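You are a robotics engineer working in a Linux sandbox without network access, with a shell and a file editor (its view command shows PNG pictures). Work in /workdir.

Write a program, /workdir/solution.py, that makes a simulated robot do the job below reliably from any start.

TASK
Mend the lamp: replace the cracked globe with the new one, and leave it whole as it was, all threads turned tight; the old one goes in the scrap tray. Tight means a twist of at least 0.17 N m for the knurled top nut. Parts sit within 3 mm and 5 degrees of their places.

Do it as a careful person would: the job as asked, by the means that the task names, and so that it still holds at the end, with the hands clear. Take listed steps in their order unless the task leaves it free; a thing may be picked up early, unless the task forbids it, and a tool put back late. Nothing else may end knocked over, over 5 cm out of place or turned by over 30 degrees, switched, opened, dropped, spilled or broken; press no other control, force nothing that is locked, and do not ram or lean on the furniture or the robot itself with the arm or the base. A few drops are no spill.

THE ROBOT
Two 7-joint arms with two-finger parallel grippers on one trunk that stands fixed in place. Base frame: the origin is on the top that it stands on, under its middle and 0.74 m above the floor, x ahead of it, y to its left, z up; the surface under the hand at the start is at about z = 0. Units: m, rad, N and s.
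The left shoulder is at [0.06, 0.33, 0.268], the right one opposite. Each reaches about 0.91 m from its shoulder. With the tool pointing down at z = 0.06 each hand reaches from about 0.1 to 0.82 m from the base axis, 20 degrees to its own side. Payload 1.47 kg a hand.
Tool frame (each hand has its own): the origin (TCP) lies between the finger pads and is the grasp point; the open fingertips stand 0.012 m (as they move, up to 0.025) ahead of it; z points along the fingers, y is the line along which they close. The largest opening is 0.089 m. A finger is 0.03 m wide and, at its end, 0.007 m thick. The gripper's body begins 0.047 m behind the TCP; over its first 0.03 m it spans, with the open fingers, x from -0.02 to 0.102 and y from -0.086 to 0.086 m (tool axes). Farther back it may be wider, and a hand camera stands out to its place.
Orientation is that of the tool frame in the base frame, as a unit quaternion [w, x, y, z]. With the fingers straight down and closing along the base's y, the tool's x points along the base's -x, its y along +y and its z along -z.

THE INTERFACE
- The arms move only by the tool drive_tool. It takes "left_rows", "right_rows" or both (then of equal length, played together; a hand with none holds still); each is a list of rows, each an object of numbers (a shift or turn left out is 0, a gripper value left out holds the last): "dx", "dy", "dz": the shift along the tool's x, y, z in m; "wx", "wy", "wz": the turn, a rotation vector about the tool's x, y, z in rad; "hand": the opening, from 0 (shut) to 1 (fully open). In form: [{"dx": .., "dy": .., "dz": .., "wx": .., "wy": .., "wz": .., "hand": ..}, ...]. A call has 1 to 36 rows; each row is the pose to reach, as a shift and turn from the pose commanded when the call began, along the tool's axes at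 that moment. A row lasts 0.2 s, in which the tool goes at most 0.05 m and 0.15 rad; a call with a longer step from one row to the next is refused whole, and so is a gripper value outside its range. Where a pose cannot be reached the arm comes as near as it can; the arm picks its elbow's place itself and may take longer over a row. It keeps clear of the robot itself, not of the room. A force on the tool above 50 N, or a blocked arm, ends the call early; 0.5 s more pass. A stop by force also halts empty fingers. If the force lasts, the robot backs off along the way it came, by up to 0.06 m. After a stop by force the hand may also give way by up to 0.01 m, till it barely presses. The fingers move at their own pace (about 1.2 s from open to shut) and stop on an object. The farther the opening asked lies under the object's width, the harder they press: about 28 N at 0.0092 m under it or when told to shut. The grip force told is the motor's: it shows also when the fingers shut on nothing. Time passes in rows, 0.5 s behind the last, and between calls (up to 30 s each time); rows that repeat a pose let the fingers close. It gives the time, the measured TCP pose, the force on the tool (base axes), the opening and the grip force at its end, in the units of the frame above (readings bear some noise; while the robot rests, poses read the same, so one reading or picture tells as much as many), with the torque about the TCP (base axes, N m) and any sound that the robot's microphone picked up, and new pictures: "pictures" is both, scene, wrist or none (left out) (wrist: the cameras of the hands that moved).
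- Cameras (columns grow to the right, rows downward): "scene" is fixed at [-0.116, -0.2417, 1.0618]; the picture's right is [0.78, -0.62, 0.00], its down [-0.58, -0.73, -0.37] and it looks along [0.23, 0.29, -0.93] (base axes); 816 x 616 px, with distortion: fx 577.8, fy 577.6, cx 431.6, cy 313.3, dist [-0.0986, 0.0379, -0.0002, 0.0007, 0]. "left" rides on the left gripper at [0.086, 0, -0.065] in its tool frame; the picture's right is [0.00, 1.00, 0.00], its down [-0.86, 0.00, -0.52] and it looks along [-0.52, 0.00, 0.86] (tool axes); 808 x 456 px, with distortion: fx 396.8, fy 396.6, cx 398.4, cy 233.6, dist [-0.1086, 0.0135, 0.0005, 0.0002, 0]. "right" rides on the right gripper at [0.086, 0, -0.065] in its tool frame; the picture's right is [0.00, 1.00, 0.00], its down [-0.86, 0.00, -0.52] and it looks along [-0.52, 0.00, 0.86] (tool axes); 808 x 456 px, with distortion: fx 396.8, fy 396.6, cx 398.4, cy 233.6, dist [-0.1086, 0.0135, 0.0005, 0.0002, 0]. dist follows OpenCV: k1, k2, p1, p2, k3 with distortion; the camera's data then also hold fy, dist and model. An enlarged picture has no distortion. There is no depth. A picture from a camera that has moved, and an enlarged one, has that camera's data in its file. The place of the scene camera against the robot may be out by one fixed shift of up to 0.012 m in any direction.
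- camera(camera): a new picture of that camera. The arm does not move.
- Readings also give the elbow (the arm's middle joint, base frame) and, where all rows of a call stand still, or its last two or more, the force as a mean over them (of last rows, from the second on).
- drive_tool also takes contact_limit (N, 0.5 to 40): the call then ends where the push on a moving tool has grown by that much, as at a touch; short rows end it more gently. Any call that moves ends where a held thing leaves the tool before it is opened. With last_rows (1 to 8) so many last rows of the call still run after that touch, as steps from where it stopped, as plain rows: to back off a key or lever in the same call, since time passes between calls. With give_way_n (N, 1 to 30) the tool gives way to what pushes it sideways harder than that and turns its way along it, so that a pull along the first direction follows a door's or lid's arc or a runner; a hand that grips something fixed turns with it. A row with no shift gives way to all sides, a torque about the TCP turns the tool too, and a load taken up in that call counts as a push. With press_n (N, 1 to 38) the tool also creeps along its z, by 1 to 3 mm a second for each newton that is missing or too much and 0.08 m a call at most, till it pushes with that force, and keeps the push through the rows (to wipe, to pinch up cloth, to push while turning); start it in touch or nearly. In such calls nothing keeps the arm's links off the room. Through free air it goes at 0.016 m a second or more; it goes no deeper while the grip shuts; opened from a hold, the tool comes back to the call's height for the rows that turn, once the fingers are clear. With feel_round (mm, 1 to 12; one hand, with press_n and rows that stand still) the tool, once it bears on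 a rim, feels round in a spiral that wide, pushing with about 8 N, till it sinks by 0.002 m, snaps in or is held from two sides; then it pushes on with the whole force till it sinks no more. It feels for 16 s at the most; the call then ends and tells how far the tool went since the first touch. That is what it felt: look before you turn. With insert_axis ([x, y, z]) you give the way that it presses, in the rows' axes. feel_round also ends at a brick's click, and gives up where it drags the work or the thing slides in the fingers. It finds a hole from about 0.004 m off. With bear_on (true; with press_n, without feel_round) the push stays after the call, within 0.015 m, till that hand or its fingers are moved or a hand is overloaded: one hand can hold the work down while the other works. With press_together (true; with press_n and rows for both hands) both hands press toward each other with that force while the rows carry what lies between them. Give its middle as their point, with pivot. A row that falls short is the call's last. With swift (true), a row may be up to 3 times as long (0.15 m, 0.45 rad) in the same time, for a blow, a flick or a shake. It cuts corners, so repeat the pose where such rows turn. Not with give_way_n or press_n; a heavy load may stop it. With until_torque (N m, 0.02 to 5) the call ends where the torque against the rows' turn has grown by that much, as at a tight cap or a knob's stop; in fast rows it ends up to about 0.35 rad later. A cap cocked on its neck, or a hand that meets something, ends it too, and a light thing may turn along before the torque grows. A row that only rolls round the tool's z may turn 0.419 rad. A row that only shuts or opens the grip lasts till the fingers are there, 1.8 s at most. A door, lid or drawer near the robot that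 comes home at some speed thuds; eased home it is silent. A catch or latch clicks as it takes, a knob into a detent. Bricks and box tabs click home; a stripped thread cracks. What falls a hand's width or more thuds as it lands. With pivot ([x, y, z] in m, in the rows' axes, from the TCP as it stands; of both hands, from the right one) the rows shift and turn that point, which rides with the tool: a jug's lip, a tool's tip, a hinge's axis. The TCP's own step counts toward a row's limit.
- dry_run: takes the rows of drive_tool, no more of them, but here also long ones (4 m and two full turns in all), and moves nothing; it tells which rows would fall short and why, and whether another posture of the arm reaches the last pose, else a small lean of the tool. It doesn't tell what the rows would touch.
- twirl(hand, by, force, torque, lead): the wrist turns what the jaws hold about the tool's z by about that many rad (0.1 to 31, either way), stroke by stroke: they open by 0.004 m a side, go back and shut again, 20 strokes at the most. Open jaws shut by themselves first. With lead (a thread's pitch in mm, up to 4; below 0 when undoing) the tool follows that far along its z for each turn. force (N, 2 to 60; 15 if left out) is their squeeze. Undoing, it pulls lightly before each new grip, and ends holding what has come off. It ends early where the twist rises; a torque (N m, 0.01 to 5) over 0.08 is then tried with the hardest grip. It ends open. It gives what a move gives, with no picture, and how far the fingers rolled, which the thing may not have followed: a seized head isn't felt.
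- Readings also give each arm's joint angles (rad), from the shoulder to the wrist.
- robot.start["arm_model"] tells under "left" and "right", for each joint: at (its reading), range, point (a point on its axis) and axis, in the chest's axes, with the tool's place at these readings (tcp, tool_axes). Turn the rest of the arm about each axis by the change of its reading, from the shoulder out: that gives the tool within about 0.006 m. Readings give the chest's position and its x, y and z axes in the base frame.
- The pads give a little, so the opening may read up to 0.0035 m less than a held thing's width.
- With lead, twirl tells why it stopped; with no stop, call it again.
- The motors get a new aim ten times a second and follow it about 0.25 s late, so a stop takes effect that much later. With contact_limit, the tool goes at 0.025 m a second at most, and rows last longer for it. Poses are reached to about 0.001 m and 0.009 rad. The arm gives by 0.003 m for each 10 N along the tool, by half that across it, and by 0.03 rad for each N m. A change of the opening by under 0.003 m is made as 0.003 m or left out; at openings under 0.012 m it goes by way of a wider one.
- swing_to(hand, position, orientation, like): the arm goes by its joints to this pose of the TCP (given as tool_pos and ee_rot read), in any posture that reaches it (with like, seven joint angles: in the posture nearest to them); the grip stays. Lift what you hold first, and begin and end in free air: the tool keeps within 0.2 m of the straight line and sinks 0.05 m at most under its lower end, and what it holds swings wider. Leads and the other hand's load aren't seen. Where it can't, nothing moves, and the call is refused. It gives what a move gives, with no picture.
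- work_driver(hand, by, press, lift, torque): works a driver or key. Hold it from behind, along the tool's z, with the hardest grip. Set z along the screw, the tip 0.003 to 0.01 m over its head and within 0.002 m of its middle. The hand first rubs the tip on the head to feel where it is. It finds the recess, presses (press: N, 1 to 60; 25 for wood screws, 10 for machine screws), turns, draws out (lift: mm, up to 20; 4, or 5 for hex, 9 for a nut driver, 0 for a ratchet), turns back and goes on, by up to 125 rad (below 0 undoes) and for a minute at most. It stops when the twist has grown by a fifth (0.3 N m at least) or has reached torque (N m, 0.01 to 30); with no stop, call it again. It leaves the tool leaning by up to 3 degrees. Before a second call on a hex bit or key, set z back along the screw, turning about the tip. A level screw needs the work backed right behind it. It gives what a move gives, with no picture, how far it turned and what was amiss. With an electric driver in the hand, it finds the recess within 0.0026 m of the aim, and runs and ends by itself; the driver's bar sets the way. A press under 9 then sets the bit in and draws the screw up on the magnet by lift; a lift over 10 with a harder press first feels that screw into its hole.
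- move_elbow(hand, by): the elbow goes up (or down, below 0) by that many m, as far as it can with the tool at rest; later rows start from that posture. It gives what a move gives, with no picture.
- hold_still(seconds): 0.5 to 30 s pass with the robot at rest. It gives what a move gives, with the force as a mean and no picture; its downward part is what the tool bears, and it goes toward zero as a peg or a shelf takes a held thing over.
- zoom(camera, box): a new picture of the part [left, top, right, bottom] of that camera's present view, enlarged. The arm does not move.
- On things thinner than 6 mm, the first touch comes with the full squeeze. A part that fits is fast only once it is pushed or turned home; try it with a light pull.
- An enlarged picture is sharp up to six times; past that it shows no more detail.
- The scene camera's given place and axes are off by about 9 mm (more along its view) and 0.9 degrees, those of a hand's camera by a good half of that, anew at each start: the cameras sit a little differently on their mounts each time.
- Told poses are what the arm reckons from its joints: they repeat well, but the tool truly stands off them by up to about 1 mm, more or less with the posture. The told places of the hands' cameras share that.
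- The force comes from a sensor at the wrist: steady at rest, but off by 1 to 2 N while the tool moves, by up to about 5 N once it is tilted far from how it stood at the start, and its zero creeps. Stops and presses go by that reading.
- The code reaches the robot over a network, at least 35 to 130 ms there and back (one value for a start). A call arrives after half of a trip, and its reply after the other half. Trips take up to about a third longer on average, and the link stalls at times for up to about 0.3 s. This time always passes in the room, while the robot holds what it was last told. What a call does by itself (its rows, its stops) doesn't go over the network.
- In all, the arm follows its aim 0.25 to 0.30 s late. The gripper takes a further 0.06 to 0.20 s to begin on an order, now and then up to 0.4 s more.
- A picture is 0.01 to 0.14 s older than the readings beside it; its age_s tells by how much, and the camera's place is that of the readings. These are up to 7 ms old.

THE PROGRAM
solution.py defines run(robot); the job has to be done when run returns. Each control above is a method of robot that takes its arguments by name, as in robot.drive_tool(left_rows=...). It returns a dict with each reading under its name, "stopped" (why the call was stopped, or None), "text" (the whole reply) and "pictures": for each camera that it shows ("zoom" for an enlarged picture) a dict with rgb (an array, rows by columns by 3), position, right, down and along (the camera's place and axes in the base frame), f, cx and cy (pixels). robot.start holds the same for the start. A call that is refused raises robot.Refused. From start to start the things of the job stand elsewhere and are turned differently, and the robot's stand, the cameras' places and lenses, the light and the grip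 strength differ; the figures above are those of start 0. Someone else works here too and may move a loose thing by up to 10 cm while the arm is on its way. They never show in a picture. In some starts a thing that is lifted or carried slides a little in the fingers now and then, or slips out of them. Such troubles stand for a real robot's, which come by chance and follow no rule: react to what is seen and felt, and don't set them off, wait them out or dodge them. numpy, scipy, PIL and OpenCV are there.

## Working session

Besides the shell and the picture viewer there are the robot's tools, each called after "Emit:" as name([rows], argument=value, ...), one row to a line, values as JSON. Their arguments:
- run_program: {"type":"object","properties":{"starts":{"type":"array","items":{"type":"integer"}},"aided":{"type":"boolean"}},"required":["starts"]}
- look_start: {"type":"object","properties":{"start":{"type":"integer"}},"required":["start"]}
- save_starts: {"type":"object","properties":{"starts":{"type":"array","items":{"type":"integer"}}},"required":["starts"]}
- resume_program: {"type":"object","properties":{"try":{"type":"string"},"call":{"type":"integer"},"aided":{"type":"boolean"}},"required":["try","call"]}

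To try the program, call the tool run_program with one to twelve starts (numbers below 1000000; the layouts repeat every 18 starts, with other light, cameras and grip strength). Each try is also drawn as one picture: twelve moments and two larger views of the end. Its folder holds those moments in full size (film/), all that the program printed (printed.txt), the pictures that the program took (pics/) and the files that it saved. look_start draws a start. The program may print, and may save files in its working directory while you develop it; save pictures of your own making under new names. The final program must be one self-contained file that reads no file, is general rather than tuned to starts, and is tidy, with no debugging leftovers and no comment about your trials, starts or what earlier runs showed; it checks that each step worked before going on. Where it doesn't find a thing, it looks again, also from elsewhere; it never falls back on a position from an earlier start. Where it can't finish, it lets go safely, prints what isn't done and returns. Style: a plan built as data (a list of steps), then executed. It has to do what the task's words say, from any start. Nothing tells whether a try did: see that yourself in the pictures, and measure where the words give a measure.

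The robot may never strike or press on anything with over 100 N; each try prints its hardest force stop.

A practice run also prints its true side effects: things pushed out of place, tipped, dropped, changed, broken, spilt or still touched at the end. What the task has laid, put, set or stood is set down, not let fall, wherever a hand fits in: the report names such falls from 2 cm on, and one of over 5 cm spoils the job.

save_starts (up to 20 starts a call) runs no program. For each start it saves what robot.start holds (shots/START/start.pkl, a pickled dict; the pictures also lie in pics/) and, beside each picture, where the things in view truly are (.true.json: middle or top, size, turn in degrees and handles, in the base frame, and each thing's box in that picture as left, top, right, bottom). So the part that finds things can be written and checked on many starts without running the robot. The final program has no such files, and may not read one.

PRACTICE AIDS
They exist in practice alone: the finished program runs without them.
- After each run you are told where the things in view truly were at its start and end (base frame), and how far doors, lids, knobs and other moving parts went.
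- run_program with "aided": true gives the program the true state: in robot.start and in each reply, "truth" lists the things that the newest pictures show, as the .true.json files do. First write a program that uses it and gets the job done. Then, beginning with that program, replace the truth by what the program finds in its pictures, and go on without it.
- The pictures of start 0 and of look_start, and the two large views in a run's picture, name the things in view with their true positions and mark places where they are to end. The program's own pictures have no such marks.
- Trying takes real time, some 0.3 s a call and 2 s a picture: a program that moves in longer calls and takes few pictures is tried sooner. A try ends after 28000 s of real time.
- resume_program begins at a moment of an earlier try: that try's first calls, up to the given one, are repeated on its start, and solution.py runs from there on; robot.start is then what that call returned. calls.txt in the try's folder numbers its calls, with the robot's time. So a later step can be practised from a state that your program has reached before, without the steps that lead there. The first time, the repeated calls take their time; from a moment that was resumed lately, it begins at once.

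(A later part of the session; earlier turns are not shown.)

```bash
cd /workdir && sed -n 1,330p src/j_work.py
```

```text
PROBES = [(0, 0), (0, 0), *(0.0016 * CIRCLE[[0, 10, 7, 17, 13, 3]]), *(0.0032 * CIRCLE[[0, 10, 5, 15, 2, 12, 8, 18]])]
TIGHT, TIGHT_ENOUGH = 0.32, 0.23
STROKE = np.pi / 2  # a quarter turn: each new grip then centres the nut where the last one could not
STROKE_PRESS = 0.002  # bearing down this far keeps the loose lamp from sliding
NUT_CLEAR = 0.035  # the opening at which the fingers pass round the nut
LEAD = THREAD_PITCH / (2 * np.pi)
WHOLE_THREAD = (THREAD_START - PARTS['top nut'].seat) / LEAD
MIDDLE_THIRD = [269, 138, 539, 318]  # of a hand camera's picture
HEADINGS = np.arange(12) * np.pi / 6
SLANTS = np.array([-0.6, -0.3, 0.0, 0.3, 0.6, 0.97])  # from the first to the last, a held part makes a quarter turn
REST_POSES = [(0, 0), (np.pi, 0), *itertools.product(np.radians([45, 90, 130]), HEADINGS)]


def next_rest(axis):
    """For a part held with this axis (tool frame): the slant that lays it down nearest to upright, and its tilt then."""
    for tilt in np.array([0, 1, -1, 2]) * np.pi / 2:
        slant = wrapped(tilt - np.arctan2(-axis[0], -axis[2]))
        if SLANTS[0] - 0.15 < slant < SLANTS[-1] + 0.15:
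            return np.clip(slant, SLANTS[0], SLANTS[-1]), tilt


def pinch_places(name, body, axes):
    """Where the TCP goes for hands with these axes to nip a part by their tips, with no corner of a finger too low."""
    across, along, tip = axes[..., 0], axes[..., 2], fingertip(PARTS[name].width)
    level = PARTS[name].grip - tip
    tips = body.foot + level * body.axis + 0.004 * (body.axis + along)
    lowest = body.bottom + (level if body.axis[2] > 0.98 else 0.002)
    excess = np.maximum(lowest + 0.015 * abs(across[:, 2:]) - tips[:, 2:], 0)
    slide = np.minimum(excess / np.maximum(abs(across[:, 2:]), 1e-3), 0.011) * np.sign(across[:, 2:])
    return tips + slide * across + (excess - slide * across[:, 2:]) * UP - tip * along


class Job(Workshop):
    """The steps of the plan. Each can be begun again after a trouble, and goes on from how things stand."""

    def __init__(self, robot):
        super().__init__(robot)
        self.undone, self.push, self.last_arm = 0.0, 13.0, None
        self.spots, self.bad_spots = {}, []

    # ---- steps

    def survey(self):
        if not self.mounts:
            if 'lamp' not in self.things:
                self.hunt('lamp', self.views)
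            for name in LAID_OUT[1:]:
                self.find(name, self.views)
            self.map_room()
            station = min((self.lamp_station(arm, 'top nut') for arm in self.arms), key=lambda s: s.cost)
            self.travel(station)
            self.last_arm = station.arm
            self.sight(station.arm, 'lamp')
        if 'scene' not in self.mounts:
            self.set_scene_camera()
        for name in LAID_OUT[1:]:
            self.hunt(name, self.views)
            for body in self.matches(name, self.views, self.things[name].foot, 0.03, 0.3)[:1]:
                self.things[name] = body
        self.map_room()

    def carry(self, name, goal):
        if name in self.astray and self.retrieve(name, goal):
            return
        arm = next((arm for arm in self.arms if arm.load == name), None)
        if arm is None:
            station = self.station_to_take(name, goal)
            if station.cost > AWKWARD and name not in self.stack:
                self.astray[name] = self.things[name].foot
                raise Moved(f'the {name} stands where an upright hand cannot take it')
            arm = self.last_arm = station.arm
            self.take(station, name)
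        if goal == 'bench':
            return self.set_aside([arm])
        station = self.goal_station(arm, name, goal)
        if station.cost > AWKWARD + self.goal_station(self.other(arm), name, goal).cost:
            self.set_aside([arm, self.other(arm)])
            raise Moved(f'the {name} is handed over')
        self.travel(station)
        if goal == 'tray':
            self.put_in_tray(arm)
        else:
            self.put_on_lamp(arm)

    def loosen(self):
        twists = self.wrench(-0.08, lambda twists: len(twists) > 7 and max(twists[-3:]) < 0.09)
        if max(twists[-3:]) > 0.09:
            self.push = min(self.push + 2, 20)
            raise Trouble('the top nut does not come loose')

    def run_down(self):
        if 'top nut' not in self.stack:
            self.carry('top nut', 'lamp')
        arm = self.reach_nut(1)
        axes, stops = arm.aim[1], 0
        while self.undone > -4 and stops < 3:
            rolled = self.stroke(arm, STROKE, STROKE_PRESS, step=0.4 if self.undone > 3.5 else 0.1, until_torque=0.06)
            stops = stops + 1 if rolled < STROKE - 0.1 else 0
            if stops and self.undone < 1.5:
                break
            self.shift_grip(arm, rolled, axes)
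        arm.set_jaws(PARTS['top nut'].opening)
        self.rise(arm)
        if self.undone > 7:
            self.take(self.station_to_take('top nut', 'lamp'), 'top nut')
            raise Trouble('the top nut runs stiff, so it is started anew')

    def tighten(self):
        twists = self.wrench(0.06, lambda twists: np.mean(twists[-2:]) > TIGHT or np.sum(np.array(twists) > 0.2) > 7)
        if np.mean(sorted(twists)[-3:]) < TIGHT_ENOUGH:
            self.push = min(self.push + 2, 20)
            raise Trouble('the top nut is not tight yet')

    def inspect(self):
        for arm in self.arms:
            self.rise(arm)
        view = self.sight(self.last_arm, 'lamp')
        if fit([view], self.things['lamp'], ON_BENCH)[2] < 0.4 or not self.shows_on_lamp(view, 'top nut'):
            raise Trouble('the lamp does not look whole')

    # ---- choosing

    def reluctance(self, station):
        return station.cost + 10 * (station.arm.side not in self.mounts) + 12 * (station.arm is not self.last_arm)

    def hand_with(self, name):
        part = PARTS[name]
        return np.vstack([finger_balls(part.opening), body_balls(part_at(name, part.grip * UP, -UP))])

    def lamp_station(self, arm, name, way=-1, coming_from=None):
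        part = PARTS[name]
        least = max(ROD_TIP + part.grip + 0.012, 0.28)
        return self.station(arm, self.things['lamp'].foot, part.seat + part.grip,
                            [TRAVEL_HEIGHT, (TRAVEL_HEIGHT + least) / 2, least], 'lamp',
                            way * STROKE * np.array([2, 1]) if name == 'top nut' else [0.0], self.hand_with(name), coming_from,
                            part.solid.radius * (name not in self.stack))

    def bench_station(self, arm, name, foot, target, coming_from=None):
        return self.station(arm, foot, foot[2] + PARTS[name].grip, [TRAVEL_HEIGHT, 0.26, 0.18], target, [0.0],
                            self.hand_with(name), coming_from)

    def goal_station(self, arm, name, goal, coming_from=None):
        if goal == 'lamp':
            return self.lamp_station(arm, name, 1, coming_from)
        return self.bench_station(arm, name, self.things['tray'].foot + TRAY_FLOOR * UP, 'tray', coming_from)

    def station_to_take(self, name, goal):
        """Chooses the arm that takes a part, with an eye to where the part is to go."""
        stations = [self.lamp_station(arm, name) if name in self.stack
                    else self.bench_station(arm, name, self.things[name].foot, name) for arm in self.arms]
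        onward = np.zeros(2) if goal == 'bench' else np.array(
            [self.goal_station(s.arm, name, goal, s.postures[0]).cost for s in stations])
        onward = np.minimum(onward, onward[::-1] + AWKWARD)
        return stations[np.argmin([self.reluctance(station) for station in stations] + onward)]

    def free_spot(self, name, arms, station_at):
        """A place of bare bench for a part, near the lamp, where the arms have good stations."""
        ground, radius = GRID[:, :, 0], PARTS[name].solid.radius
        taken = list(self.things.values()) + [part_at(*spot) for spot in self.spots.items()]
        clearance = [apart(ground, thing.foot) - thing.radius for thing in taken]
        spare = np.min([self.room.bare] + clearance, 0) - radius
        distance = apart(ground, self.things['lamp'].foot)
        costs = strain(spare, 0.05) + 20 * abs(distance - 0.19) + strain(self.room.trust, 0.08) + BLOCKED * (spare < 0.01)
        for spot in self.bad_spots:
            costs += 30 * (apart(ground, spot) < 0.05)
        for arm in arms:
            costs += 60 * np.maximum(abs(apart(ground, arm.chain.base) - 0.45) - 0.15, 0)
        best = BLOCKED, None
        for _ in range(12):
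            cell = np.unravel_index(costs.argmin(), costs.shape)
            if costs[cell] + 4 < best[0]:
                cost = costs[cell] + sum(station_at(arm, ground[cell]).cost for arm in arms)
                best = min(best, (cost, ground[cell]), key=lambda choice: choice[0])
            costs[apart(ground, ground[cell]) < 0.06] += BLOCKED
        if best[1] is None:
            raise Trouble(f'there is no room for the {name}')
        return best[1]

    def set_scene_camera(self):
        """Corrects the scene camera by the lamp, whose place is now known."""
        view, lamp = self.look('scene'), self.things['lamp']
        for seen in self.matches('lamp', [view], lamp.foot, 0.09, 0.3)[:1]:
            shift = view.pixels(seen.middle) - view.pixels(lamp.middle)
            self.mounts['scene'] = np.r_[0, 0, 0, shift[1] / view.f, -shift[0] / view.f, 0]
        self.keep_views('scene', [view])

    # ---- taking

    def take(self, station, name):
        arm, part, on_lamp = station.arm, PARTS[name], name in self.stack
        self.travel(station)
        home = 'lamp' if on_lamp else name
        self.sight(arm, home)
        arm.opening = part.opening
        arm.drive(self.things[home].foot + (on_lamp * part.seat + part.solid.height + 0.04) * UP)
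        view = self.sight(arm, home)
        body = self.things[home]
        if on_lamp:
            body = self.nut_on_lamp() if name == 'top nut' else self.part_on_lamp(view, name)
        self.come_round(arm, name, body)
        if on_lamp and name == 'top nut':
            self.unscrew(arm)
        else:
            arm.shut_on(name)
            if on_lamp and not self.comes_free(arm, part.entry - part.seat + 0.005):
                raise Trouble(f'the {name} does not come off')
        position, axes = arm.pose
        aside = 0 if on_lamp else axes[:, 0] * (axes[:2, 0] @ (body.foot - position)[:2])
        arm.hold(name, part_at(name, position + aside + part.grip * axes[:, 2], -axes[:, 2]))
        if on_lamp:
            self.restack(self.stack[:-1])
        else:
            del self.things[name]
        self.rise(arm)

    def fit_on_lamp(self, view, name, slack):
        """Fits a part at its place on the lamp; returns its body and the share of its lines that were found."""
        foot = self.things['lamp'].foot
        below = lamp_with([other for other in self.stack if other != name], foot)
        return fit([view], part_at(name, foot + PARTS[name].seat * UP), slack, [below], FIRST_FIT[3:])[::2]

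    def shows_on_lamp(self, view, name):
        return self.fit_on_lamp(view, name, [0.002, 0.002, 0.003, 0.02, 0.02, 0])[1] > 0.4

    def part_on_lamp(self, view, name):
        body, found = self.fit_on_lamp(view, name, ON_BENCH / 10)
        return body if found > 0.4 else part_at(name, self.things['lamp'].foot + PARTS[name].seat * UP)

    def nut_on_lamp(self):
        height = min(PARTS['top nut'].seat + LEAD * max(self.undone, 0), THREAD_START)
        return part_at('top nut', self.things['lamp'].foot + height * UP)

    def come_round(self, arm, name, body):
        """Lowers the open fingers round a part."""
        arm.opening, grasp = PARTS[name].opening, body.foot + PARTS[name].grip * UP
        if arm.aim[0][2] > grasp[2] + 0.04 or apart(arm.aim[0], grasp) > 0.002:
            arm.drive(grasp + 0.03 * UP)
        if arm.drive(grasp, step=0.005, contact_limit=5):
            raise Trouble(f'the fingers met something on their way round the {name}')

    def comes_free(self, arm, way=0.012):
        """Pulls lightly at the gripped part, and goes back if the lamp holds it."""
        height = arm.pose[0][2]
        if not arm.rise_to(height + way, step=way / 10, contact_limit=7 + max(arm.reading('ft_force')[2], 0) / 2):
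            return True
        arm.rise_to(height)
        return False

    # ---- the nut

    def reach_nut(self, way):
        """Brings open fingers round the nut on the lamp, to turn it that way; returns the arm."""
        station = min((self.lamp_station(arm, 'top nut', way) for arm in self.arms), key=self.reluctance)
        arm = self.last_arm = station.arm
        self.travel(station)
        self.sight(arm, 'lamp')
        arm.opening = PARTS['top nut'].opening
        arm.drive(self.nut_on_lamp().foot + 0.06 * UP)
        self.sight(arm, 'lamp')
        self.come_round(arm, 'top nut', self.nut_on_lamp())
        return arm

    def face_flats(self, arm, way):
        """Feels the eight-sided nut's width at three rolls, and turns the fingers to where it is least."""
        widths = []
        for _ in range(3):
            arm.shut_on('top nut')
            widths.append(arm.width)
            arm.set_jaws(NUT_CLEAR)
            arm.roll(way * np.pi / 12)
        phase = np.angle(-np.dot(widths, np.exp(2j * np.pi * np.arange(3) / 3))) % (2 * np.pi) / 8
        arm.roll(way * (phase - np.pi / 4))

    def wrench(self, step, enough):
        """Turns the nut in small steps till the twists read are enough or the fingers ride up, and returns them.
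        The hand bears straight down meanwhile, so that the loose lamp neither tips nor turns along."""
        way = np.sign(step)
        arm = self.reach_nut(way)
        self.face_flats(arm, way)
        force, torque, twists = arm.reading('ft_force'), arm.reading('ft_torque')[2], [0.0]
        arm.shut_on('top nut')
        width = arm.width
        for share in (0, 0.4, 0.8, 1, 1, 1):
            arm.bear(force + share * self.push * UP)
        while len(twists) < 30 and not enough(twists) and arm.width < width + 0.0007:
            arm.bear(force + self.push * UP, step)
            self.undone, width = self.undone - step, min(width, arm.width)
            twists.append(way * (arm.reading('ft_torque')[2] - torque))
        for share in (0.3, 0, 0):
            arm.bear(force + share * self.push * UP)
        arm.set_jaws(PARTS['top nut'].opening)
        arm.aim = arm.pose
        self.rise(arm)
        return twists

    def stroke(self, arm, angle, press, **options):
        """Grips the nut and turns it along its thread; returns how far the hand rolled."""
        arm.shut_on('top nut')
        axes = arm.pose[1]
        arm.roll(angle, LEAD * angle + press, **options)
        rolled = roll_between(axes, arm.pose[1])
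        self.undone -= rolled
        return rolled

    def shift_grip(self, arm, rolled, axes):
        """Lets the nut go after a stroke, and rolls the hand back to these axes."""
        grasp = self.nut_on_lamp().foot + PARTS['top nut'].grip * UP
        arm.set_jaws(NUT_CLEAR)
        arm.roll(-rolled, arm.aim[0][2] - grasp[2])
        arm.settle(grasp, axes)

    def unscrew(self, arm):
        """Turns the loosened nut till it is off its thread, and ends holding it."""
        axes = arm.aim[1]
        while self.undone < WHOLE_THREAD + 9:
            near_end = self.undone > WHOLE_THREAD - STROKE - 1
            rolled = self.stroke(arm, -STROKE, -0.0005 if near_end else STROKE_PRESS)
            if near_end and self.comes_free(arm):
                self.undone = WHOLE_THREAD
                return
            self.shift_grip(arm, rolled, axes)
            if rolled > -STROKE / 2:
                raise Trouble('the wrist does not roll')
        self.undone = WHOLE_THREAD
        raise Trouble('the top nut does not come off')

    def start_thread(self, arm):
        """Turns the nut, which lies on the rod, till its thread holds."""
```

```bash
cd /workdir && sed -n 331,620p src/j_work.py; cat dev/dbg.py dev/inject_drops.py dev/lib.py
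```

```text
        arm.roll(STROKE, pauses=2, step=0.3, press_n=4, until_torque=0.08)
        if self.comes_free(arm):
            arm.hold(self.stack[-1], part_at('top nut', arm.pose[0] - PARTS['top nut'].grip * UP))
            self.restack(self.stack[:-1])
            raise Trouble('the thread did not take the top nut')
        self.undone = WHOLE_THREAD - STROKE

    # ---- putting

    def see_load(self, arm, view):
        """Measures how the part sits in the fingers."""
        thought, axes = arm.holding, arm.pose[1]
        body, _, found = fit([view], thought, [0.0005, 0.0015, 0.001, 0, 0, 0], (), FIRST_FIT[3:], axes=axes)
        slid, _, slid_found = fit([view], thought, [0.004, 0.0015, 0.006, 0.005, 0.06, 0], (), FIRST_FIT, axes=axes)
        change = max(np.linalg.norm(slid.foot - thought.foot) / 0.0018, np.linalg.norm(slid.axis - thought.axis) / 0.03)
        if change > 1 and slid_found > found + 0.15:
            body, found = slid, slid_found
        if found > 0.35:
            arm.hold(arm.load, body)

    def bring_load(self, arm, foot, **options):
        """Moves the hand so that the held part stands upright with its foot there."""
        axes = arm.aim[1]
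        lean = np.cross(axes @ arm.held.axis, UP)
        axes = turned(lean) @ axes if np.linalg.norm(lean) > 0.02 else axes
        return arm.drive(foot + arm.held.height / 2 * UP - axes @ arm.held.middle, axes, **options)

    def lower_load(self, arm, foot, entry):
        """Lowers the held part till it touches; returns how far it then stands above the foot given."""
        if not self.bring_load(arm, np.r_[foot[:2], entry + 0.005], step=0.005, contact_limit=5):
            if not self.bring_load(arm, foot - 0.01 * UP, step=0.002, contact_limit=3.5):
                return -np.inf
        return arm.holding.foot[2] - foot[2]

    def stand_on(self, arm, foot):
        """Sets the held part down on a level place, feeling its way from above anything that could stand there."""
        name = arm.load
        self.bring_load(arm, foot + 0.09 * UP)
        if not -0.008 < self.lower_load(arm, foot, foot[2]) < 0.012:
            raise Trouble(f'the {name} does not come to stand where it should')
        self.things[name], arm.load = part_at(name, np.r_[arm.holding.foot[:2], foot[2]]), None
        arm.set_jaws(PARTS[name].opening)
        self.rise(arm)

    def set_aside(self, arms):
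        """Stands the first arm's part on the bench, where the arms reach it. Larger parts choose their places first."""
        arm = arms[0]
        for name in self.stack[1:] + [arm.load]:
            if name not in self.spots:
                self.spots[name] = self.free_spot(name, arms, lambda arm, spot: self.bench_station(arm, name, spot, 'bench'))
        spot = self.spots.pop(arm.load)
        self.bad_spots.append(spot)
        self.travel(self.bench_station(arm, arm.load, spot, 'bench'))
        self.see_load(arm, self.look(arm.side, arm.holding))
        self.stand_on(arm, spot)
        self.bad_spots.pop()

    def put_in_tray(self, arm):
        view = self.look(arm.side, self.things['tray'])
        self.see_load(arm, view)
        self.sight(arm, 'tray', view)
        name = arm.load
        self.stand_on(arm, self.things['tray'].foot + TRAY_FLOOR * UP)
        view = self.look(arm.side, self.things[name])
        if fit([view], self.things[name], ON_BENCH)[2] < 0.3:
            self.astray[name] = self.things[name].foot
            raise Moved(f'the {name} does not show in the tray')

    def put_on_lamp(self, arm):
        name = arm.load
        part, top = PARTS[name], arm.aim[0][2]
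        seat = THREAD_START if name == 'top nut' else part.seat
        hover = min(ROD_TIP + 0.02, top - part.grip)
        self.bring_load(arm, self.things['lamp'].foot + hover * UP - part.solid.radius * arm.aim[1][:, 0])
        view = self.look(arm.side, self.things['lamp'])
        self.see_load(arm, view)
        self.sight(arm, 'lamp', view)
        centre = self.things['lamp'].foot
        self.bring_load(arm, centre + hover * UP)
        for probe in PROBES:
            foot = centre + np.r_[probe, seat]
            if self.lower_load(arm, foot, part.entry) > part.leeway:
                arm.roll(0.0, pauses=8, press_n=6)
            if arm.holding.foot[2] - seat < part.leeway:
                break
            arm.rise_to(arm.pose[0][2] + 0.005)
            self.see_load(arm, self.look(arm.side, arm.holding))
        else:
            raise Trouble(f'the {name} does not go onto the lamp')
        arm.load = None
        self.restack(self.stack + [name])
        if name == 'top nut':
            self.start_thread(arm)
        arm.set_jaws(part.opening)
        self.rise(arm)

    # ---- a part gone astray

    def retrieve(self, name, goal):
        """Brings a part back to stand upright in good reach; tells whether it is at its goal already."""
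        laid = False
        for _ in range(6):
            arm = next((arm for arm in self.arms if arm.load == name), None)
            if arm is None:
                body = self.locate(name)
                scrapped = goal == 'tray' and self.things['tray'].beyond(body.middle) < -0.01
                if scrapped or body.axis[2] > 0.98 and self.station_to_take(name, goal).cost < AWKWARD / 2:
                    self.things[name] = body if scrapped else part_at(name, body.foot)
                    del self.astray[name]
                    return scrapped or laid and goal == 'bench'
                arm = self.pinch(name)
            self.lay_down(arm)
            laid = True
        raise Trouble(f'the {name} does not come to stand upright')

    def locate(self, name):
        """Finds where a part lies and how; places that only look like it are passed over."""
        self.mirages = []
        for _ in range(8):
            if name not in self.things:
                self.hunt(name, self.look_round(name))
            place = self.things[name].middle * [1, 1, 0]
            views = self.mask_rivals(name, self.look_closely(place))
            for body in self.matches(name, views, place, 0.15)[:1]:
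                self.things[name], floor = body, TRAY_FLOOR * (self.things['tray'].beyond(body.middle) < 0)
                if apart(body.middle, place) > 0.04:
                    break
                body, _, found = max((fit(views, part_lying(name, np.r_[body.middle[:2], floor], *pose),
                                          [0.01, 0.01, 0.002, 0.15, 0.15, 0.3], (), FIRST_FIT) for pose in REST_POSES),
                                     key=lambda result: result[2])
                if found > 0.4:
                    self.things[name], self.mirages = body, []
                    return body
            else:
                self.mirages.append(self.things.pop(name).middle)
        raise Trouble(f'the {name} was not found')

    def look_closely(self, place):
        """Enlarged views of a place from three sides."""
        backs, around = facing(HEADINGS, 0 * HEADINGS)[..., 0], place + np.c_[0.02 * CIRCLE, np.full(len(CIRCLE), 0.01)]
        positions, views = place + SLANT_HEIGHT * UP + 0.127 * backs, []
        penalties = np.array([100 * self.things['lamp'].hides(around, eye).mean() for eye in positions + 0.065 * UP + 0.086 * backs])
        for _ in range(3):
            station = min((self.slanted_station(arm, positions, HEADINGS, 0 * HEADINGS, penalties + 40 * (arm.side not in self.mounts))
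                           for arm in self.arms), key=lambda s: s.cost)
            arm = station.arm
            if views and station.cost > 90:
                break
            if arm.side not in self.mounts:
                self.travel(self.lamp_station(arm, 'top nut'))
                self.sight(arm, 'lamp')
            self.travel(station)
            reply = self.robot.zoom(camera=arm.side, box=MIDDLE_THIRD)
            views.append(self.look(arm.side, picture=reply['pictures']['zoom']))
            penalties += 100 * ramp(backs @ arm.aim[1][:, 0], -0.4, 1) ** 2
        return views

    def lean_down(self, station, beyond, force):
        """Goes to a slanted station and feels its way in; returns how far above its end the hand stops."""
        arm = station.arm
        (position,), (axes,) = arm.chain.pose(station.postures[-1:])
        before = position - RUN_IN * axes[:, 2]
        self.travel(station)
        arm.drive(np.r_[before[:2], SLANT_HEIGHT], axes)
        arm.drive(before)
        arm.drive(position + beyond * axes[:, 2], step=0.003, contact_limit=force)
        return arm.pose[0][2] - position[2]

    def pinch(self, name):
        """Takes a part at the slant from which it can be laid down nearest to upright; returns the arm."""
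        body, opening = self.things[name], PARTS[name].width + 0.016
        turns = np.linspace(0, 2 * np.pi, 24 if abs(body.axis[2]) > 0.98 else 2, endpoint=False)
        headings, slants = np.array(list(itertools.product(np.arctan2(body.axis[1], body.axis[0]) + turns, SLANTS))).T
        axes = facing(headings, slants)
        penalties = [20 * abs(next_rest(axis)[1]) for axis in body.axis @ axes] + 8 * abs(slants)
        station = min((self.slanted_station(arm, pinch_places(name, body, axes), headings, slants, penalties, name,
                                            finger_balls(opening)) for arm in self.arms), key=lambda s: s.cost)
        arm = self.last_arm = station.arm
        arm.opening = opening
        if self.lean_down(station, 0.0, 5) > 0.003:
            arm.shunned.append(station.postures[-1])
            raise Trouble(f'the fingers met something on their way round the {name}')
        arm.shut_on(name)
        position, axes = arm.pose
        arm.hold(name, self.things.pop(name).moved(axes[:, 1] * (axes[:, 1] @ (position - body.middle))))
        self.rise(arm)
        return arm

    def station_to_lay(self, arm, spot):
        """Laid on its side, a part is to point where the hand has room to lean when it takes it again."""
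        slant, tilt = next_rest(arm.held.axis)
        slants, onward = np.full(len(HEADINGS), slant), 0
        axes = facing(HEADINGS, slants)
        bottom = part_at(arm.load, axes[0] @ arm.held.foot, axes[0] @ arm.held.axis).bottom
        positions = spot - axes @ arm.held.middle * [1, 1, 0] - bottom * UP
        if tilt:
            onward = self.planner(arm).slanted_stations(positions, HEADINGS + np.pi * (tilt > 0), 0 * slants + SLANTS[0], 'bench', 0.0)[0]
        return self.slanted_station(arm, positions, HEADINGS, slants, np.minimum(onward, 100), 'bench')

    def lay_down(self, arm):
        name = arm.load
        spot = self.free_spot(name, [arm], self.station_to_lay)
        self.bad_spots.append(spot)
        if self.lean_down(self.station_to_lay(arm, spot), 0.003, 3) > 0.016:
            raise Trouble(f'the {name} does not come to lie where it should')
        self.things[name], self.astray[name], arm.load = arm.holding, spot, None
        arm.set_jaws(PARTS[name].width + 0.016)
        self.rise(arm)

    # ---- after a trouble

    def recover(self):
        self.spots.clear()
        for arm in self.arms:
            name = arm.gripped
            lost = arm.has_lost and (name != 'top nut' or self.undone > WHOLE_THREAD - 2)
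            if lost:
                arm.load, self.astray[name] = None, arm.pose[0] * [1, 1, 0]
                self.restack([other for other in self.stack if other != name])
                self.things.pop(name, None)
            with suppress(Trouble):
                if not arm.load and arm.opening == 0:
                    arm.set_jaws(max(PARTS[name].opening, min(arm.width + 0.01, FULL_OPENING)))
                self.rise(arm)
                if lost:
                    self.find_lost(arm, name)

    def find_lost(self, arm, name):
        """A part that has left the fingers is first sought under the hand: on the bench, or back on the lamp."""
        if apart(self.astray[name], self.things['lamp'].foot) > 0.09:
            self.things[name] = part_at(name, self.astray[name])
        elif self.shows_on_lamp(self.sight(arm, 'lamp'), name):
            self.restack(self.stack + [name])
            del self.astray[name]

    def let_go(self):
        """Sets down what the hands still hold: on a free place, or else where they are."""
        for arm in self.arms:
            if arm.load:
                attempt(self, 'let go', *((Job.lay_down, arm) if arm.load in self.astray else (Job.set_aside, [arm])))
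            if arm.load:
                with suppress(Trouble):
                    arm.rise_to(0.02, step=0.01, contact_limit=4)
                    arm.load = None
                    arm.set_jaws(FULL_OPENING)
                    self.rise(arm)


PLAN = [
    ('find the lamp, the scrap tray and the new globe', Job.survey),
    ('loosen the top nut', Job.loosen),
    ('unscrew the top nut and set it aside', Job.carry, 'top nut', 'bench'),
    ('set the cowl aside', Job.carry, 'cowl', 'bench'),
    ('set the shade aside', Job.carry, 'shade', 'bench'),
    ('put the cracked globe in the scrap tray', Job.carry, 'cracked globe', 'tray'),
    ('fit the new globe', Job.carry, 'new globe', 'lamp'),
    ('put the shade back', Job.carry, 'shade', 'lamp'),
    ('put the cowl back', Job.carry, 'cowl', 'lamp'),
    ('start the top nut on its thread', Job.carry, 'top nut', 'lamp'),
    ('run the top nut down', Job.run_down),
    ('turn the top nut tight', Job.tighten),
    ('take the hands clear and look the lamp over', Job.inspect),
]


def attempt(job, title, step, *arguments):
    """Does a step, beginning it anew after each trouble; tells whether it got done."""
    for _ in range(10):
        try:
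            step(job, *arguments)
            return True
        except Trouble as trouble:
            print(f'{title}: {trouble}')
            job.recover()
    return False


def run(robot):
    job = Job(robot)
    for number, entry in enumerate(PLAN):
        if not attempt(job, *entry):
            job.let_go()
            print('Not done:', '; '.join(title for title, *_ in PLAN[number:]))
            return
    print('The lamp is mended.')


# ================================================================ DEV ONLY
import pickle, time, traceback
import builtins, resource
_log = open('log.txt', 'a', buffering=1) if not __name__ == '__main__' else None
def print(*a, **k):
    builtins.print(*a, **k, file=_log)
    if _log and a and str(a[0])[:1] not in ' =': builtins.print(*a, **k)
np.set_printoptions(precision=4, suppress=True, linewidth=200)
_S = {'n': 0, 'truth': {}, 'pic': 0, 't': 0}
def _v(x, k=1e3, p=1): return '[' + ' '.join(f'%.{p}f' % (k * a) for a in np.ravel(x)) + ']'
_short = {'new globe': 'new', 'lamp shade': 'shade', 'vent cowl': 'cowl', 'knurled top nut': 'nut', 'cracked globe': 'old', 'scrap tray': 'tray', 'lamp leaflet': 'leaf', 'lamp tank': 'tank'}
class _Proxy:
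    def __init__(s, r): s.r = r; s.start = r.start; s.Refused = r.Refused; s.truth(r.start)
    def truth(s, rep):
        out = ''
        for t in rep.get('truth') or []:
            if 'centre' not in t: continue
            n = _short.get(t['name'], t['name']); new = (t['centre'], t['yaw'], t['tilt']); old = _S['truth'].get(n)
            if old is None or np.abs(np.subtract(new[0], old[0])).max() > 0.0015 or abs(new[2] - old[2]) > 1 or (n in ('tank', 'tray', 'leaf') and abs(new[1] - old[1]) > 1):
                out += f' <{n} {_v(new[0], p=0)} y{new[1]:.0f} t{new[2]}>'; _S['truth'][n] = new
        return out
    def __getattr__(s, name):
        def f(**kw):
            try: rep = getattr(s.r, name)(**kw)
            except s.r.Refused as e: print('   REFUSED', name, e); raise
            _S['n'] += 1; _S['t'] = rep.get('time', _S['t']); _S['last'] = s.truth(rep)
            if name in ('camera', 'zoom'): print(f"  #{_S['n']} {name} {kw}{_S['last']}")
            return rep
        return f
_call = Arm.call
def _dcall(self, control, **kw):
    aim = self.aim if control != 'swing_to' else (np.array(kw['position']), Rotation.from_quat(np.roll(kw['orientation'], -1)).as_matrix())
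    try: return _call(self, control, **kw)
    finally:
        p, R = self.pose; rows = kw.get(self.side + '_rows')
        opt = {k[:7]: v for k, v in kw.items() if k in ('contact_limit', 'press_n', 'until_torque', 'give_way_n')}
        extra = [l for l in self.readings['text'].split('\n') if any(w in l for w in ('sound', 'thud', 'click', 'crack', 'short', 'slid'))]
        print(f"  #{_S['n']} t{_S['t']:.0f} {self.side[0]} {control[:5] + (' %.1f rolled %s' % (kw['by'], self.readings.get('fingers rolled')) if control == 'twirl' else '') if rows is None else 'rows%d wz%.2f' % (len(rows), rows[-1]['wz'])} {opt or ''} p{_v(p)} e{_v(p - aim[0])} r{_v(Rotation.from_matrix(R @ aim[1].T).as_rotvec(), p=0)} w{self.width * 1e3:.1f}/{float(self.reading('gripper_force')):.0f} F{_v(self.reading('ft_force'), 1)} T{self.reading('ft_torque')[2]:.2f} q{_v(self.posture, 1, 2)}"
              + (f" like{_v(kw['like'], 1, 2)}" if control == 'swing_to' and np.abs(self.posture - kw['like']).max() > 0.05 else '') + (f" STOP {self.readings['stopped'][:150]}" if self.readings['stopped'] else '') + _S.get('last', ''), *extra)
Arm.call = _dcall
_fit = fit; _H = []
import sys
_names = {id(TANK): 'lamp', id(NEW_GLOBE): 'new', id(OLD_GLOBE): 'old', id(SHADE): 'shade', id(COWL): 'cowl', id(NUT): 'nut', id(ROD): 'rod'}
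def fit(views, body, slack, others=(), reaches=(8, 5, 2.5, 2, 1.5), mount=None, axes=np.eye(3)):
    out = _fit(views, body, slack, others, reaches, mount, axes)
    if sys._getframe(1).f_code.co_name == '<genexpr>':
        _H.append(out)
        if len(_H) == len(REST_POSES):
            print(f"    poses {_names[id(body.solids[0][0])]} v{[getattr(v, 'number', 0) for v in views]}", *[f'{f:.2f}@{_v(b.middle, p=0)}t{np.degrees(np.arccos(np.clip(b.axis[2], -1, 1))):.0f}h{np.degrees(np.arctan2(b.axis[1], b.axis[0])):.0f}' for b, _, f in sorted(_H, key=lambda r: -r[2])[:6]]); _H.clear()
        return out
    print(f"    fit {_names[id(body.solids[0][0])]} v{[getattr(v, 'number', 0) for v in views]} foot{_v(out[0].foot)} d{_v((out[0].middle - body.middle) @ axes)} tilt{_v(out[0].axis[:2], p=0)} found {out[2]:.2f}" + (f' mount{_v(out[1])}' if mount is not None else ''))
    return out
_search = search
def search(views, bodies, reach):
    out = _search(views, bodies, reach)
    print(f"    search {type(bodies[0]).__name__ if isinstance(bodies[0], Tray) else _names[id(bodies[0].solids[0][0])]} v{[getattr(v, 'number', 0) for v in views]} {reach}:", *[f'{s:.2f}{_v(b.foot[:2], p=0)}' for s, b in out[:3]])
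    return out
_look = Workshop.look
def _dlook(self, camera, focus=None, picture=None):
    picture = picture or self.robot.camera(camera=camera)['pictures'][camera]
    view = _look(self, camera, focus, picture); view.number = _S['pic']; _S['pic'] += 1
    pickle.dump(dict(picture=picture, camera=camera, mount=self.mounts.get(camera), clear=np.packbits(view.clear), roomy=np.packbits(view.roomy), stack=list(self.stack), call=_S['n'],
                     things={k: (b.foot, getattr(b, 'yaw', b.axis)) for k, b in self.things.items()}, truth=dict(_S['truth']),
                     arms={a.side: (a.pose, a.width, a.posture, a.load, a.load and (a.held.foot, a.held.axis)) for a in self.arms}), open(f'view_{view.number:03d}.pkl', 'wb'))
    return view
Workshop.look = _dlook
def _trace(cls, name):
    f = getattr(cls, name)
    def g(self, *a, **k):
        print(f' {name}', *[x if isinstance(x, str) else f'{x.arm.side} cost {x.cost:.1f}' if isinstance(x, Station) else x.side if isinstance(x, Arm) else '' for x in a])
        return f(self, *a, **k)
    setattr(cls, name, g)
for _n in ('travel', 'hunt', 'calibrate', 'take', 'set_aside', 'put_in_tray', 'put_on_lamp', 'wrench', 'unscrew', 'recover', 'retrieve', 'locate', 'pinch', 'lay_down'): _trace(Job, _n)

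import sys, types, os, copy
if os.path.exists('/workdir/dev/inject.py'): exec(open('/workdir/dev/inject.py').read())
_mod = sys.modules['lampdev'] = types.ModuleType('lampdev')
for _c in (Job, Arm, Chain, Body, Tray, View, Room): _c.__module__ = 'lampdev'; setattr(_mod, _c.__name__, _c)
_solids = [TANK, GALLERY, ROD, NEW_GLOBE, OLD_GLOBE, SHADE, COWL, NUT]
class _P(pickle.Pickler):
    def persistent_id(s, o):
        if isinstance(o, _Proxy): return 'robot'
        if isinstance(o, Solid): return _solids.index(o)
def _dump(job, k):
    j = copy.copy(job); j.views = []
    for v in job.views:
        v = copy.copy(v); v.rgb = v.tones = None; v.colours = {WOOD: (v.colours[WOOD] > .5)}; j.views.append(v)
    job.readings.pop('pictures', None)
    _P(open(f'state_{k}_call{_S["n"]}.pkl', 'wb')).dump((j, _S, k))
def _wrap(k, step):
    def g(job, *a):
        if _S.get('step') != k:
            _S['step'] = k; print(f'==== step {k} {PLAN[k - _S.get("skip", 0)][0]} at call {_S["n"]}')
            if k: _dump(job, k)
        return step(job, *a)
    return g
PLAN[:] = [(e[0], _wrap(k, e[1])) + e[2:] for k, e in enumerate(PLAN)]
_run = run
def run(robot):
    t = time.time(); proxy = _Proxy(robot)
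    try:
        if 'arm_model' not in robot.start or robot.start['time'] > 0:
            class U(pickle.Unpickler):
                def persistent_load(s, i): return proxy if i == 'robot' else _solids[i]
            first, *hook = open('/workdir/dev/resume.txt').read().strip().split('\n')
            job, S, k = U(open(first, 'rb')).load()
            for key, value in dict(astray={}, mirages=[]).items(): job.__dict__.setdefault(key, value)
            job.readings.update(robot.start); _S['job'] = None
            _S.update(S); _S['skip'] = k; _S['step'] = None; del PLAN[:k]
            exec('\n'.join(hook), globals(), dict(job=job, robot=robot))
            Job.__new__ = lambda c, *a: job if a else object.__new__(c); Job.__init__ = lambda s, r: None
        _run(proxy)
    except Exception: print(traceback.format_exc())
    print('real', round(time.time() - t), 'cpu', round(time.process_time()), 'sim', _S['t'], 'pics', _S['pic'], 'MB', resource.getrusage(0).ru_maxrss // 1024)
# dev only: lets parts go at random moments, to exercise the recovery
_I = {'rng': None, 'step': None, 'mode': None}
DROP_P = 0.75
def _mode(arm):
    if _I['rng'] is None: _I['rng'] = np.random.default_rng(int(abs(arm.readings['chest position'][0]) * 1e7 + arm.posture.sum() * 1e4) % 2**31)
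    if _I['step'] != _S.get('step'):
        _I['step'] = _S.get('step'); r = _I['rng'].random()
        _I['mode'] = None if r > DROP_P else 'lift' if r < DROP_P / 2 else 'swing'
    return _I['mode']
def _drop(arm, position, axes, n):
    _I['mode'] = None; print(f'INJECT drop of {arm.load} near', _v(position, p=0))
    start, start_axes = arm.aim; turn = Rotation.from_matrix(start_axes.T @ axes).as_rotvec()
    n = max(n, int(np.linalg.norm(turn) / 0.13) + 1)
    moves = np.outer(np.arange(1, n + 1) / n, np.r_[(position - start) @ start_axes, turn])
    rows = [dict(zip(ROW_KEYS, map(float, m)), hand=0.0 if i < n - 2 else min(1, (arm.width + 0.006) / FULL_OPENING)) for i, m in enumerate(moves)]
    arm.opening = 0.01; arm.aim = position, axes
    with suppress(Trouble): arm.call('drive_tool', **{f'{arm.side}_rows': rows})
    arm.aim = arm.pose; arm.set_jaws(0.0); print('INJECT failed')
_rise0, _swing0 = Job.rise, Arm.swing
def _irise(self, arm):
    if arm.load and arm.load not in self.astray and sys._getframe(1).f_code.co_name == 'take' and _mode(arm) == 'lift':
        p, R = arm.aim; z = p[2] + (0.34 - p[2]) * _I['rng'].uniform(0.4, 1)
        _drop(arm, np.r_[p[:2], z], R, int((z - p[2]) / 0.04) + 1)
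    return _rise0(self, arm)
def _iswing(arm, goal):
    if arm.load and _I['mode'] == 'swing' and _I['step'] == _S.get('step'):
        line = np.linspace(arm.posture, goal, 40); P, R = arm.chain.pose(line); k = _I['rng'].integers(0, 28)
        j = k + int(np.sum(np.cumsum(np.linalg.norm(np.diff(P[k:], axis=0), axis=1)) < 0.12))
        if k > 2: _swing0(arm, line[k])
        _drop(arm, P[j], R[j], 4)
    return _swing0(arm, goal)
Job.rise, Arm.swing = _irise, _iswing
import sys,glob,json,os
exec(open('/workdir/final.py').read()); exec(open('/workdir/dev/dbg.py').read().split("_call = Arm.call")[0])
import types
_mod = sys.modules['lampdev'] = types.ModuleType('lampdev')
for _c in (Job, Arm, Chain, Body, Tray, View, Room): _c.__module__ = 'lampdev'; setattr(_mod, _c.__name__, _c)
_solids = [TANK, GALLERY, ROD, NEW_GLOBE, OLD_GLOBE, SHADE, COWL, NUT]
def state(f):
    class U(pickle.Unpickler):
        def persistent_load(s, i): return None if i == 'robot' else _solids[i]
    return U(open(glob.glob(f)[0],'rb')).load()[0]
def view(run,n,mount='saved'):
    d=pickle.load(open(glob.glob(f'/workdir/runs/{run}*/view_{n:03d}.pkl')[0],'rb')); v=View(d['picture'],d['mount'] if isinstance(mount,str) else mount)
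    for k in ('clear','roomy'): setattr(v,k,np.unpackbits(d[k])[:v.clear.size].reshape(v.clear.shape))
    v.d=d; v.number=n
    if d['camera']!='scene':
        v.pose,v.width,v.q,v.load,h=d['arms'][d['camera']]
        v.held=v.load and part_at(v.load,v.pose[0]+v.pose[1]@h[0],v.pose[1]@h[1])
    if 'lamp' in d['things']: v.lamp=lamp_with(d['stack'],d['things']['lamp'][0])
    return v
def draw(v,bodies=(),others=(),S=1,box=None):
    im=cv2.resize(np.clip(v.tones**2-4,0,255).astype(np.uint8)[:,:,::-1],None,fx=S,fy=S,interpolation=cv2.INTER_CUBIC)
    cv2.drawContours(im,cv2.findContours(cv2.resize(v.clear,None,fx=S,fy=S,interpolation=0),cv2.RETR_LIST,1)[0],-1,(255,128,0),1)
    for b in bodies:
        p,n,o,w=edge_offsets(v,b,[x for x in others if x is not b],1.5)
        for u,oo,ww in zip(v.pixels(p),o,w):
            cv2.circle(im,tuple(np.round(((u+.5)*S-.5)*8).astype(int)),8,(0,255,0) if abs(oo)<0.7 and ww>.3 else (0,0,255),-1,shift=3)
    im=im if box is None else im[box[1]*S:box[3]*S,box[0]*S:box[2]*S].copy()
    cv2.putText(im,str(v.number),(5,20),0,.7,(255,255,255),2); return im
def sheet(ims,cols,out='/workdir/dev/m.png'):
    H=max(i.shape[0] for i in ims); W=max(i.shape[1] for i in ims); S=np.zeros(((len(ims)+cols-1)//cols*H,cols*W,3),np.uint8)
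    for k,i in enumerate(ims): S[k//cols*H:k//cols*H+i.shape[0],k%cols*W:k%cols*W+i.shape[1]]=i
    cv2.imwrite(out,S)
def topview(job,S=5):
    room=job.room; h=((room.clutter<0)*GRID[...,2]).max(2)
    im=np.zeros(h.shape+(3,),np.uint8); im[room.bare>0]=(40,90,130); im[h>0]=np.stack([h[h>0]*600+60]*3,-1); im[abs(room.trust-.02)<.008]=(0,200,200)
    im=cv2.resize(im,None,fx=S,fy=S,interpolation=0)
    P=lambda p: tuple(int(x) for x in ((np.array(p)[:2]-GRID[0,0,0,:2])/CELL*S+S/2)[::-1])
    for b in job.things.values(): cv2.circle(im,P(b.foot),int(b.radius/CELL*S),(0,255,0),1)
    for b in ([.06,.33],[.06,-.33],[0,0]): cv2.circle(im,P(b),int(.057/CELL*S),(255,0,0),1)
    return im[15*S:110*S,20*S:140*S]
def why(pl,q,target=None):
    c,r,l=pl.chain.bulk(q,pl.extra); out={}
    def add(k,g,which):
        i,j=np.unravel_index(g.argmin(),g.shape); out[k]=f'{g.min()*1e3:.0f}(s{i} L{l[which][j]})'
    mv=l>=2
    add('fixed',(np.linalg.norm(c[:,mv,None]-pl.fixed[:,:3],axis=-1)-r[mv,None]-pl.fixed[:,3]).min(-1),mv)
    w=mv&((l<8)|(target is None)); add('bench',c[:,w,2]-r[w],w)
    for o,i in ((l>=7,l<=3),((l==5)|(l==6),l<=2)): add('self%d'%l[o][0],(np.linalg.norm(c[:,o,None]-c[:,None,i],axis=-1)-r[o,None]-r[i]).min(-1),o)
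    for n,t in pl.things.items():
        w=mv&(l<7) if n==target else mv; add(n,t.gaps(c[:,w])-r[w],w)
    cl,gr=pl.room.gaps(c[:,mv]); add('clutter',cl-r[mv],mv); add('ground',gr-r[mv],mv)
    return ' '.join(f'{k}={v}' for k,v in out.items())+f' awk={pl.awkwardness(q).max():.0f}'
```

```bash
cd /workdir && cat dev/ev.py dev/ed.py; for d in runs/0[3-4]*; do f=$d/log.txt; [ -f $f ] || continue; n=$(grep -c "not in the fingers" $f); i=$(grep -c "INJECT drop" $f); m=$(grep -c "lamp is mended" $f); echo "$d slips=$n inj=$i mended=$m"; done | awk '{print}' | column -c 200; df -h /workdir | tail -1
```

```text
import sys,re,glob
# condensed event log: python3 dev/ev.py RUN [first last]
f=glob.glob(f'/workdir/runs/{sys.argv[1]}*/log.txt')[0]; a,b=(int(x) for x in (sys.argv[2:4] or (0,9999)))
n=0; on=False; out=[]
for l in open(f):
    m=re.match(r'  #(\d+)',l)
    if m: n=int(m[1])
    if l.startswith('INJECT') or 'not in the fingers' in l: on=True
    if l.startswith('===='): on=False
    if not (on and a<=n<=b): continue
    l=l.rstrip()
    if m:
        t=' '.join(x for x in re.findall(r'<[^>]*>',l) if not x.startswith('<leaf'))
        if 'STOP' in l and 'asked' not in l: t+=' '+l[l.index('STOP'):][:60]
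        if not t: continue
        l=f'#{n} {t}'
    elif l.startswith(' travel'): l='T'+l.split()[1][0]+l.split()[3].split('.')[0]
    elif l.startswith('    fit') or l.startswith(' recover') or l.startswith(' retrieve'): continue
    elif l.startswith('    poses'): l=' '.join(l.split(' ')[:4+5+9])
    l=l.strip()
    if out and l[0]=='T' and len(l)<8: out[-1]+=' '+l
    else: out.append(l)
print('\n'.join(x[:200] for x in out))
def sub(f,a,b,n=1):
    f='/workdir/src/'+[x for x in __import__('os').listdir('/workdir/src') if x.startswith(f)][0]
    s=open(f).read(); assert s.count(a)>=1,(f,a); open(f,'w').write(s.replace(a,b,n))
def between(f,a,b,new):
    f='/workdir/src/'+[x for x in __import__('os').listdir('/workdir/src') if x.startswith(f)][0]
    s=open(f).read(); i=s.index(a); j=s.index(b,i) if b else len(s); open(f,'w').write(s[:i]+new+s[j:])
/dev/vda        252G   11G   71G  13% /bash: column: command not found
```

```bash
cd /workdir && for d in runs/0[3-4]*; do f=$d/log.txt; [ -f $f ] || continue; n=$(grep -c "not in the fingers" $f); i=$(grep -c "INJECT drop" $f); m=$(grep -c "lamp is mended" $f); echo -n "${d#runs/}:s$n,i$i,m$m  "; done; echo; python3 dev/ev.py 045_start73 | cut -c1-170 | head -70
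```

```text
030_start45:s0,i0,m1  031_start45:s0,i0,m1  032_start45:s0,i0,m1  033_start45:s0,i0,m1  034_start45:s0,i0,m1  035_start45:s0,i0,m1  036_start36:s0,i0,m1  036_start49:s0,i0,m1  036_start55:s0,i0,m1  037_start55:s0,i0,m1  038_start56:s0,i0,m1  038_start57:s0,i0,m1  038_start59:s0,i0,m1  038_start63:s0,i0,m1  038_start66:s0,i0,m1  038_start67:s0,i0,m1  039_start58:s0,i0,m1  039_start60:s1,i0,m1  039_start61:s0,i0,m1  039_start62:s0,i0,m1  039_start64:s0,i0,m1  039_start65:s0,i0,m1  043_start1007:s3,i0,m1  043_start1018:s1,i0,m0  043_start1021:s0,i0,m1  043_start1031:s0,i0,m1  043_start1047:s1,i0,m0  043_start1049:s0,i0,m1  044_start1047:s0,i0,m0  045_start72:s1,i1,m0  045_start73:s1,i1,m0  045_start77:s5,i4,m0  045_start81:s4,i4,m0  045_start84:s3,i3,m0  045_start85:s2,i2,m0  046_start77:s0,i0,m1  
INJECT drop of top nut near [275 -120 340]
#150 <nut [283 -122 10] y160 t0>
unscrew the top nut and set it aside: the top nut is not in the fingers
locate top nut Tr1 Tr7 Tr15
search nut v[11, 12, 13] 0.15: 0.83[283 -122] 0.74[283 -131] 0.74[276 -122]
poses nut v[11, 12, 13] 0.84@[283 -121 4]t179h133 0.81@[283 -122 10]t0h-175 0.56@[285 -121 7]t135h35
pinch top nut Tl50
#165 <nut [244 -130 66] y160 t0>
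#166 <nut [244 -130 319] y172 t1>
#167 <nut [231 -134 318] y168 t34>
lay_down left Tl73
#169 <nut [155 -121 378] y175 t33>
#170 <nut [134 -135 267] y-25 t34>
#171 <nut [152 -135 278] y-86 t89>
#172 <nut [152 -135 52] y-86 t89>
#173 <nut [205 -135 16] y-86 t89>
#174 <nut [204 -134 12] y-89 t90>
unscrew the top nut and set it aside: the left arm fell short
locate top nut Tr4
unscrew the top nut and set it aside: the left arm cannot make way
locate top nut Tr14
unscrew the top nut and set it aside: the left arm cannot make way
locate top nut Tr14
unscrew the top nut and set it aside: the left arm cannot make way
locate top nut Tr15
unscrew the top nut and set it aside: the left arm cannot make way
locate top nut Tr15
unscrew the top nut and set it aside: the left arm cannot make way
locate top nut Tr15
unscrew the top nut and set it aside: the left arm cannot make way
locate top nut Tr16
unscrew the top nut and set it aside: the left arm cannot make way
locate top nut Tr18
unscrew the top nut and set it aside: the left arm cannot make way
Not done: unscrew the top nut and set it aside; set the cowl aside; set the shade aside; put the cracked globe in the scrap tray; fit the new globe; put the shade back; p
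real 746 cpu 134 sim 385.0 pics 14 MB 370
```

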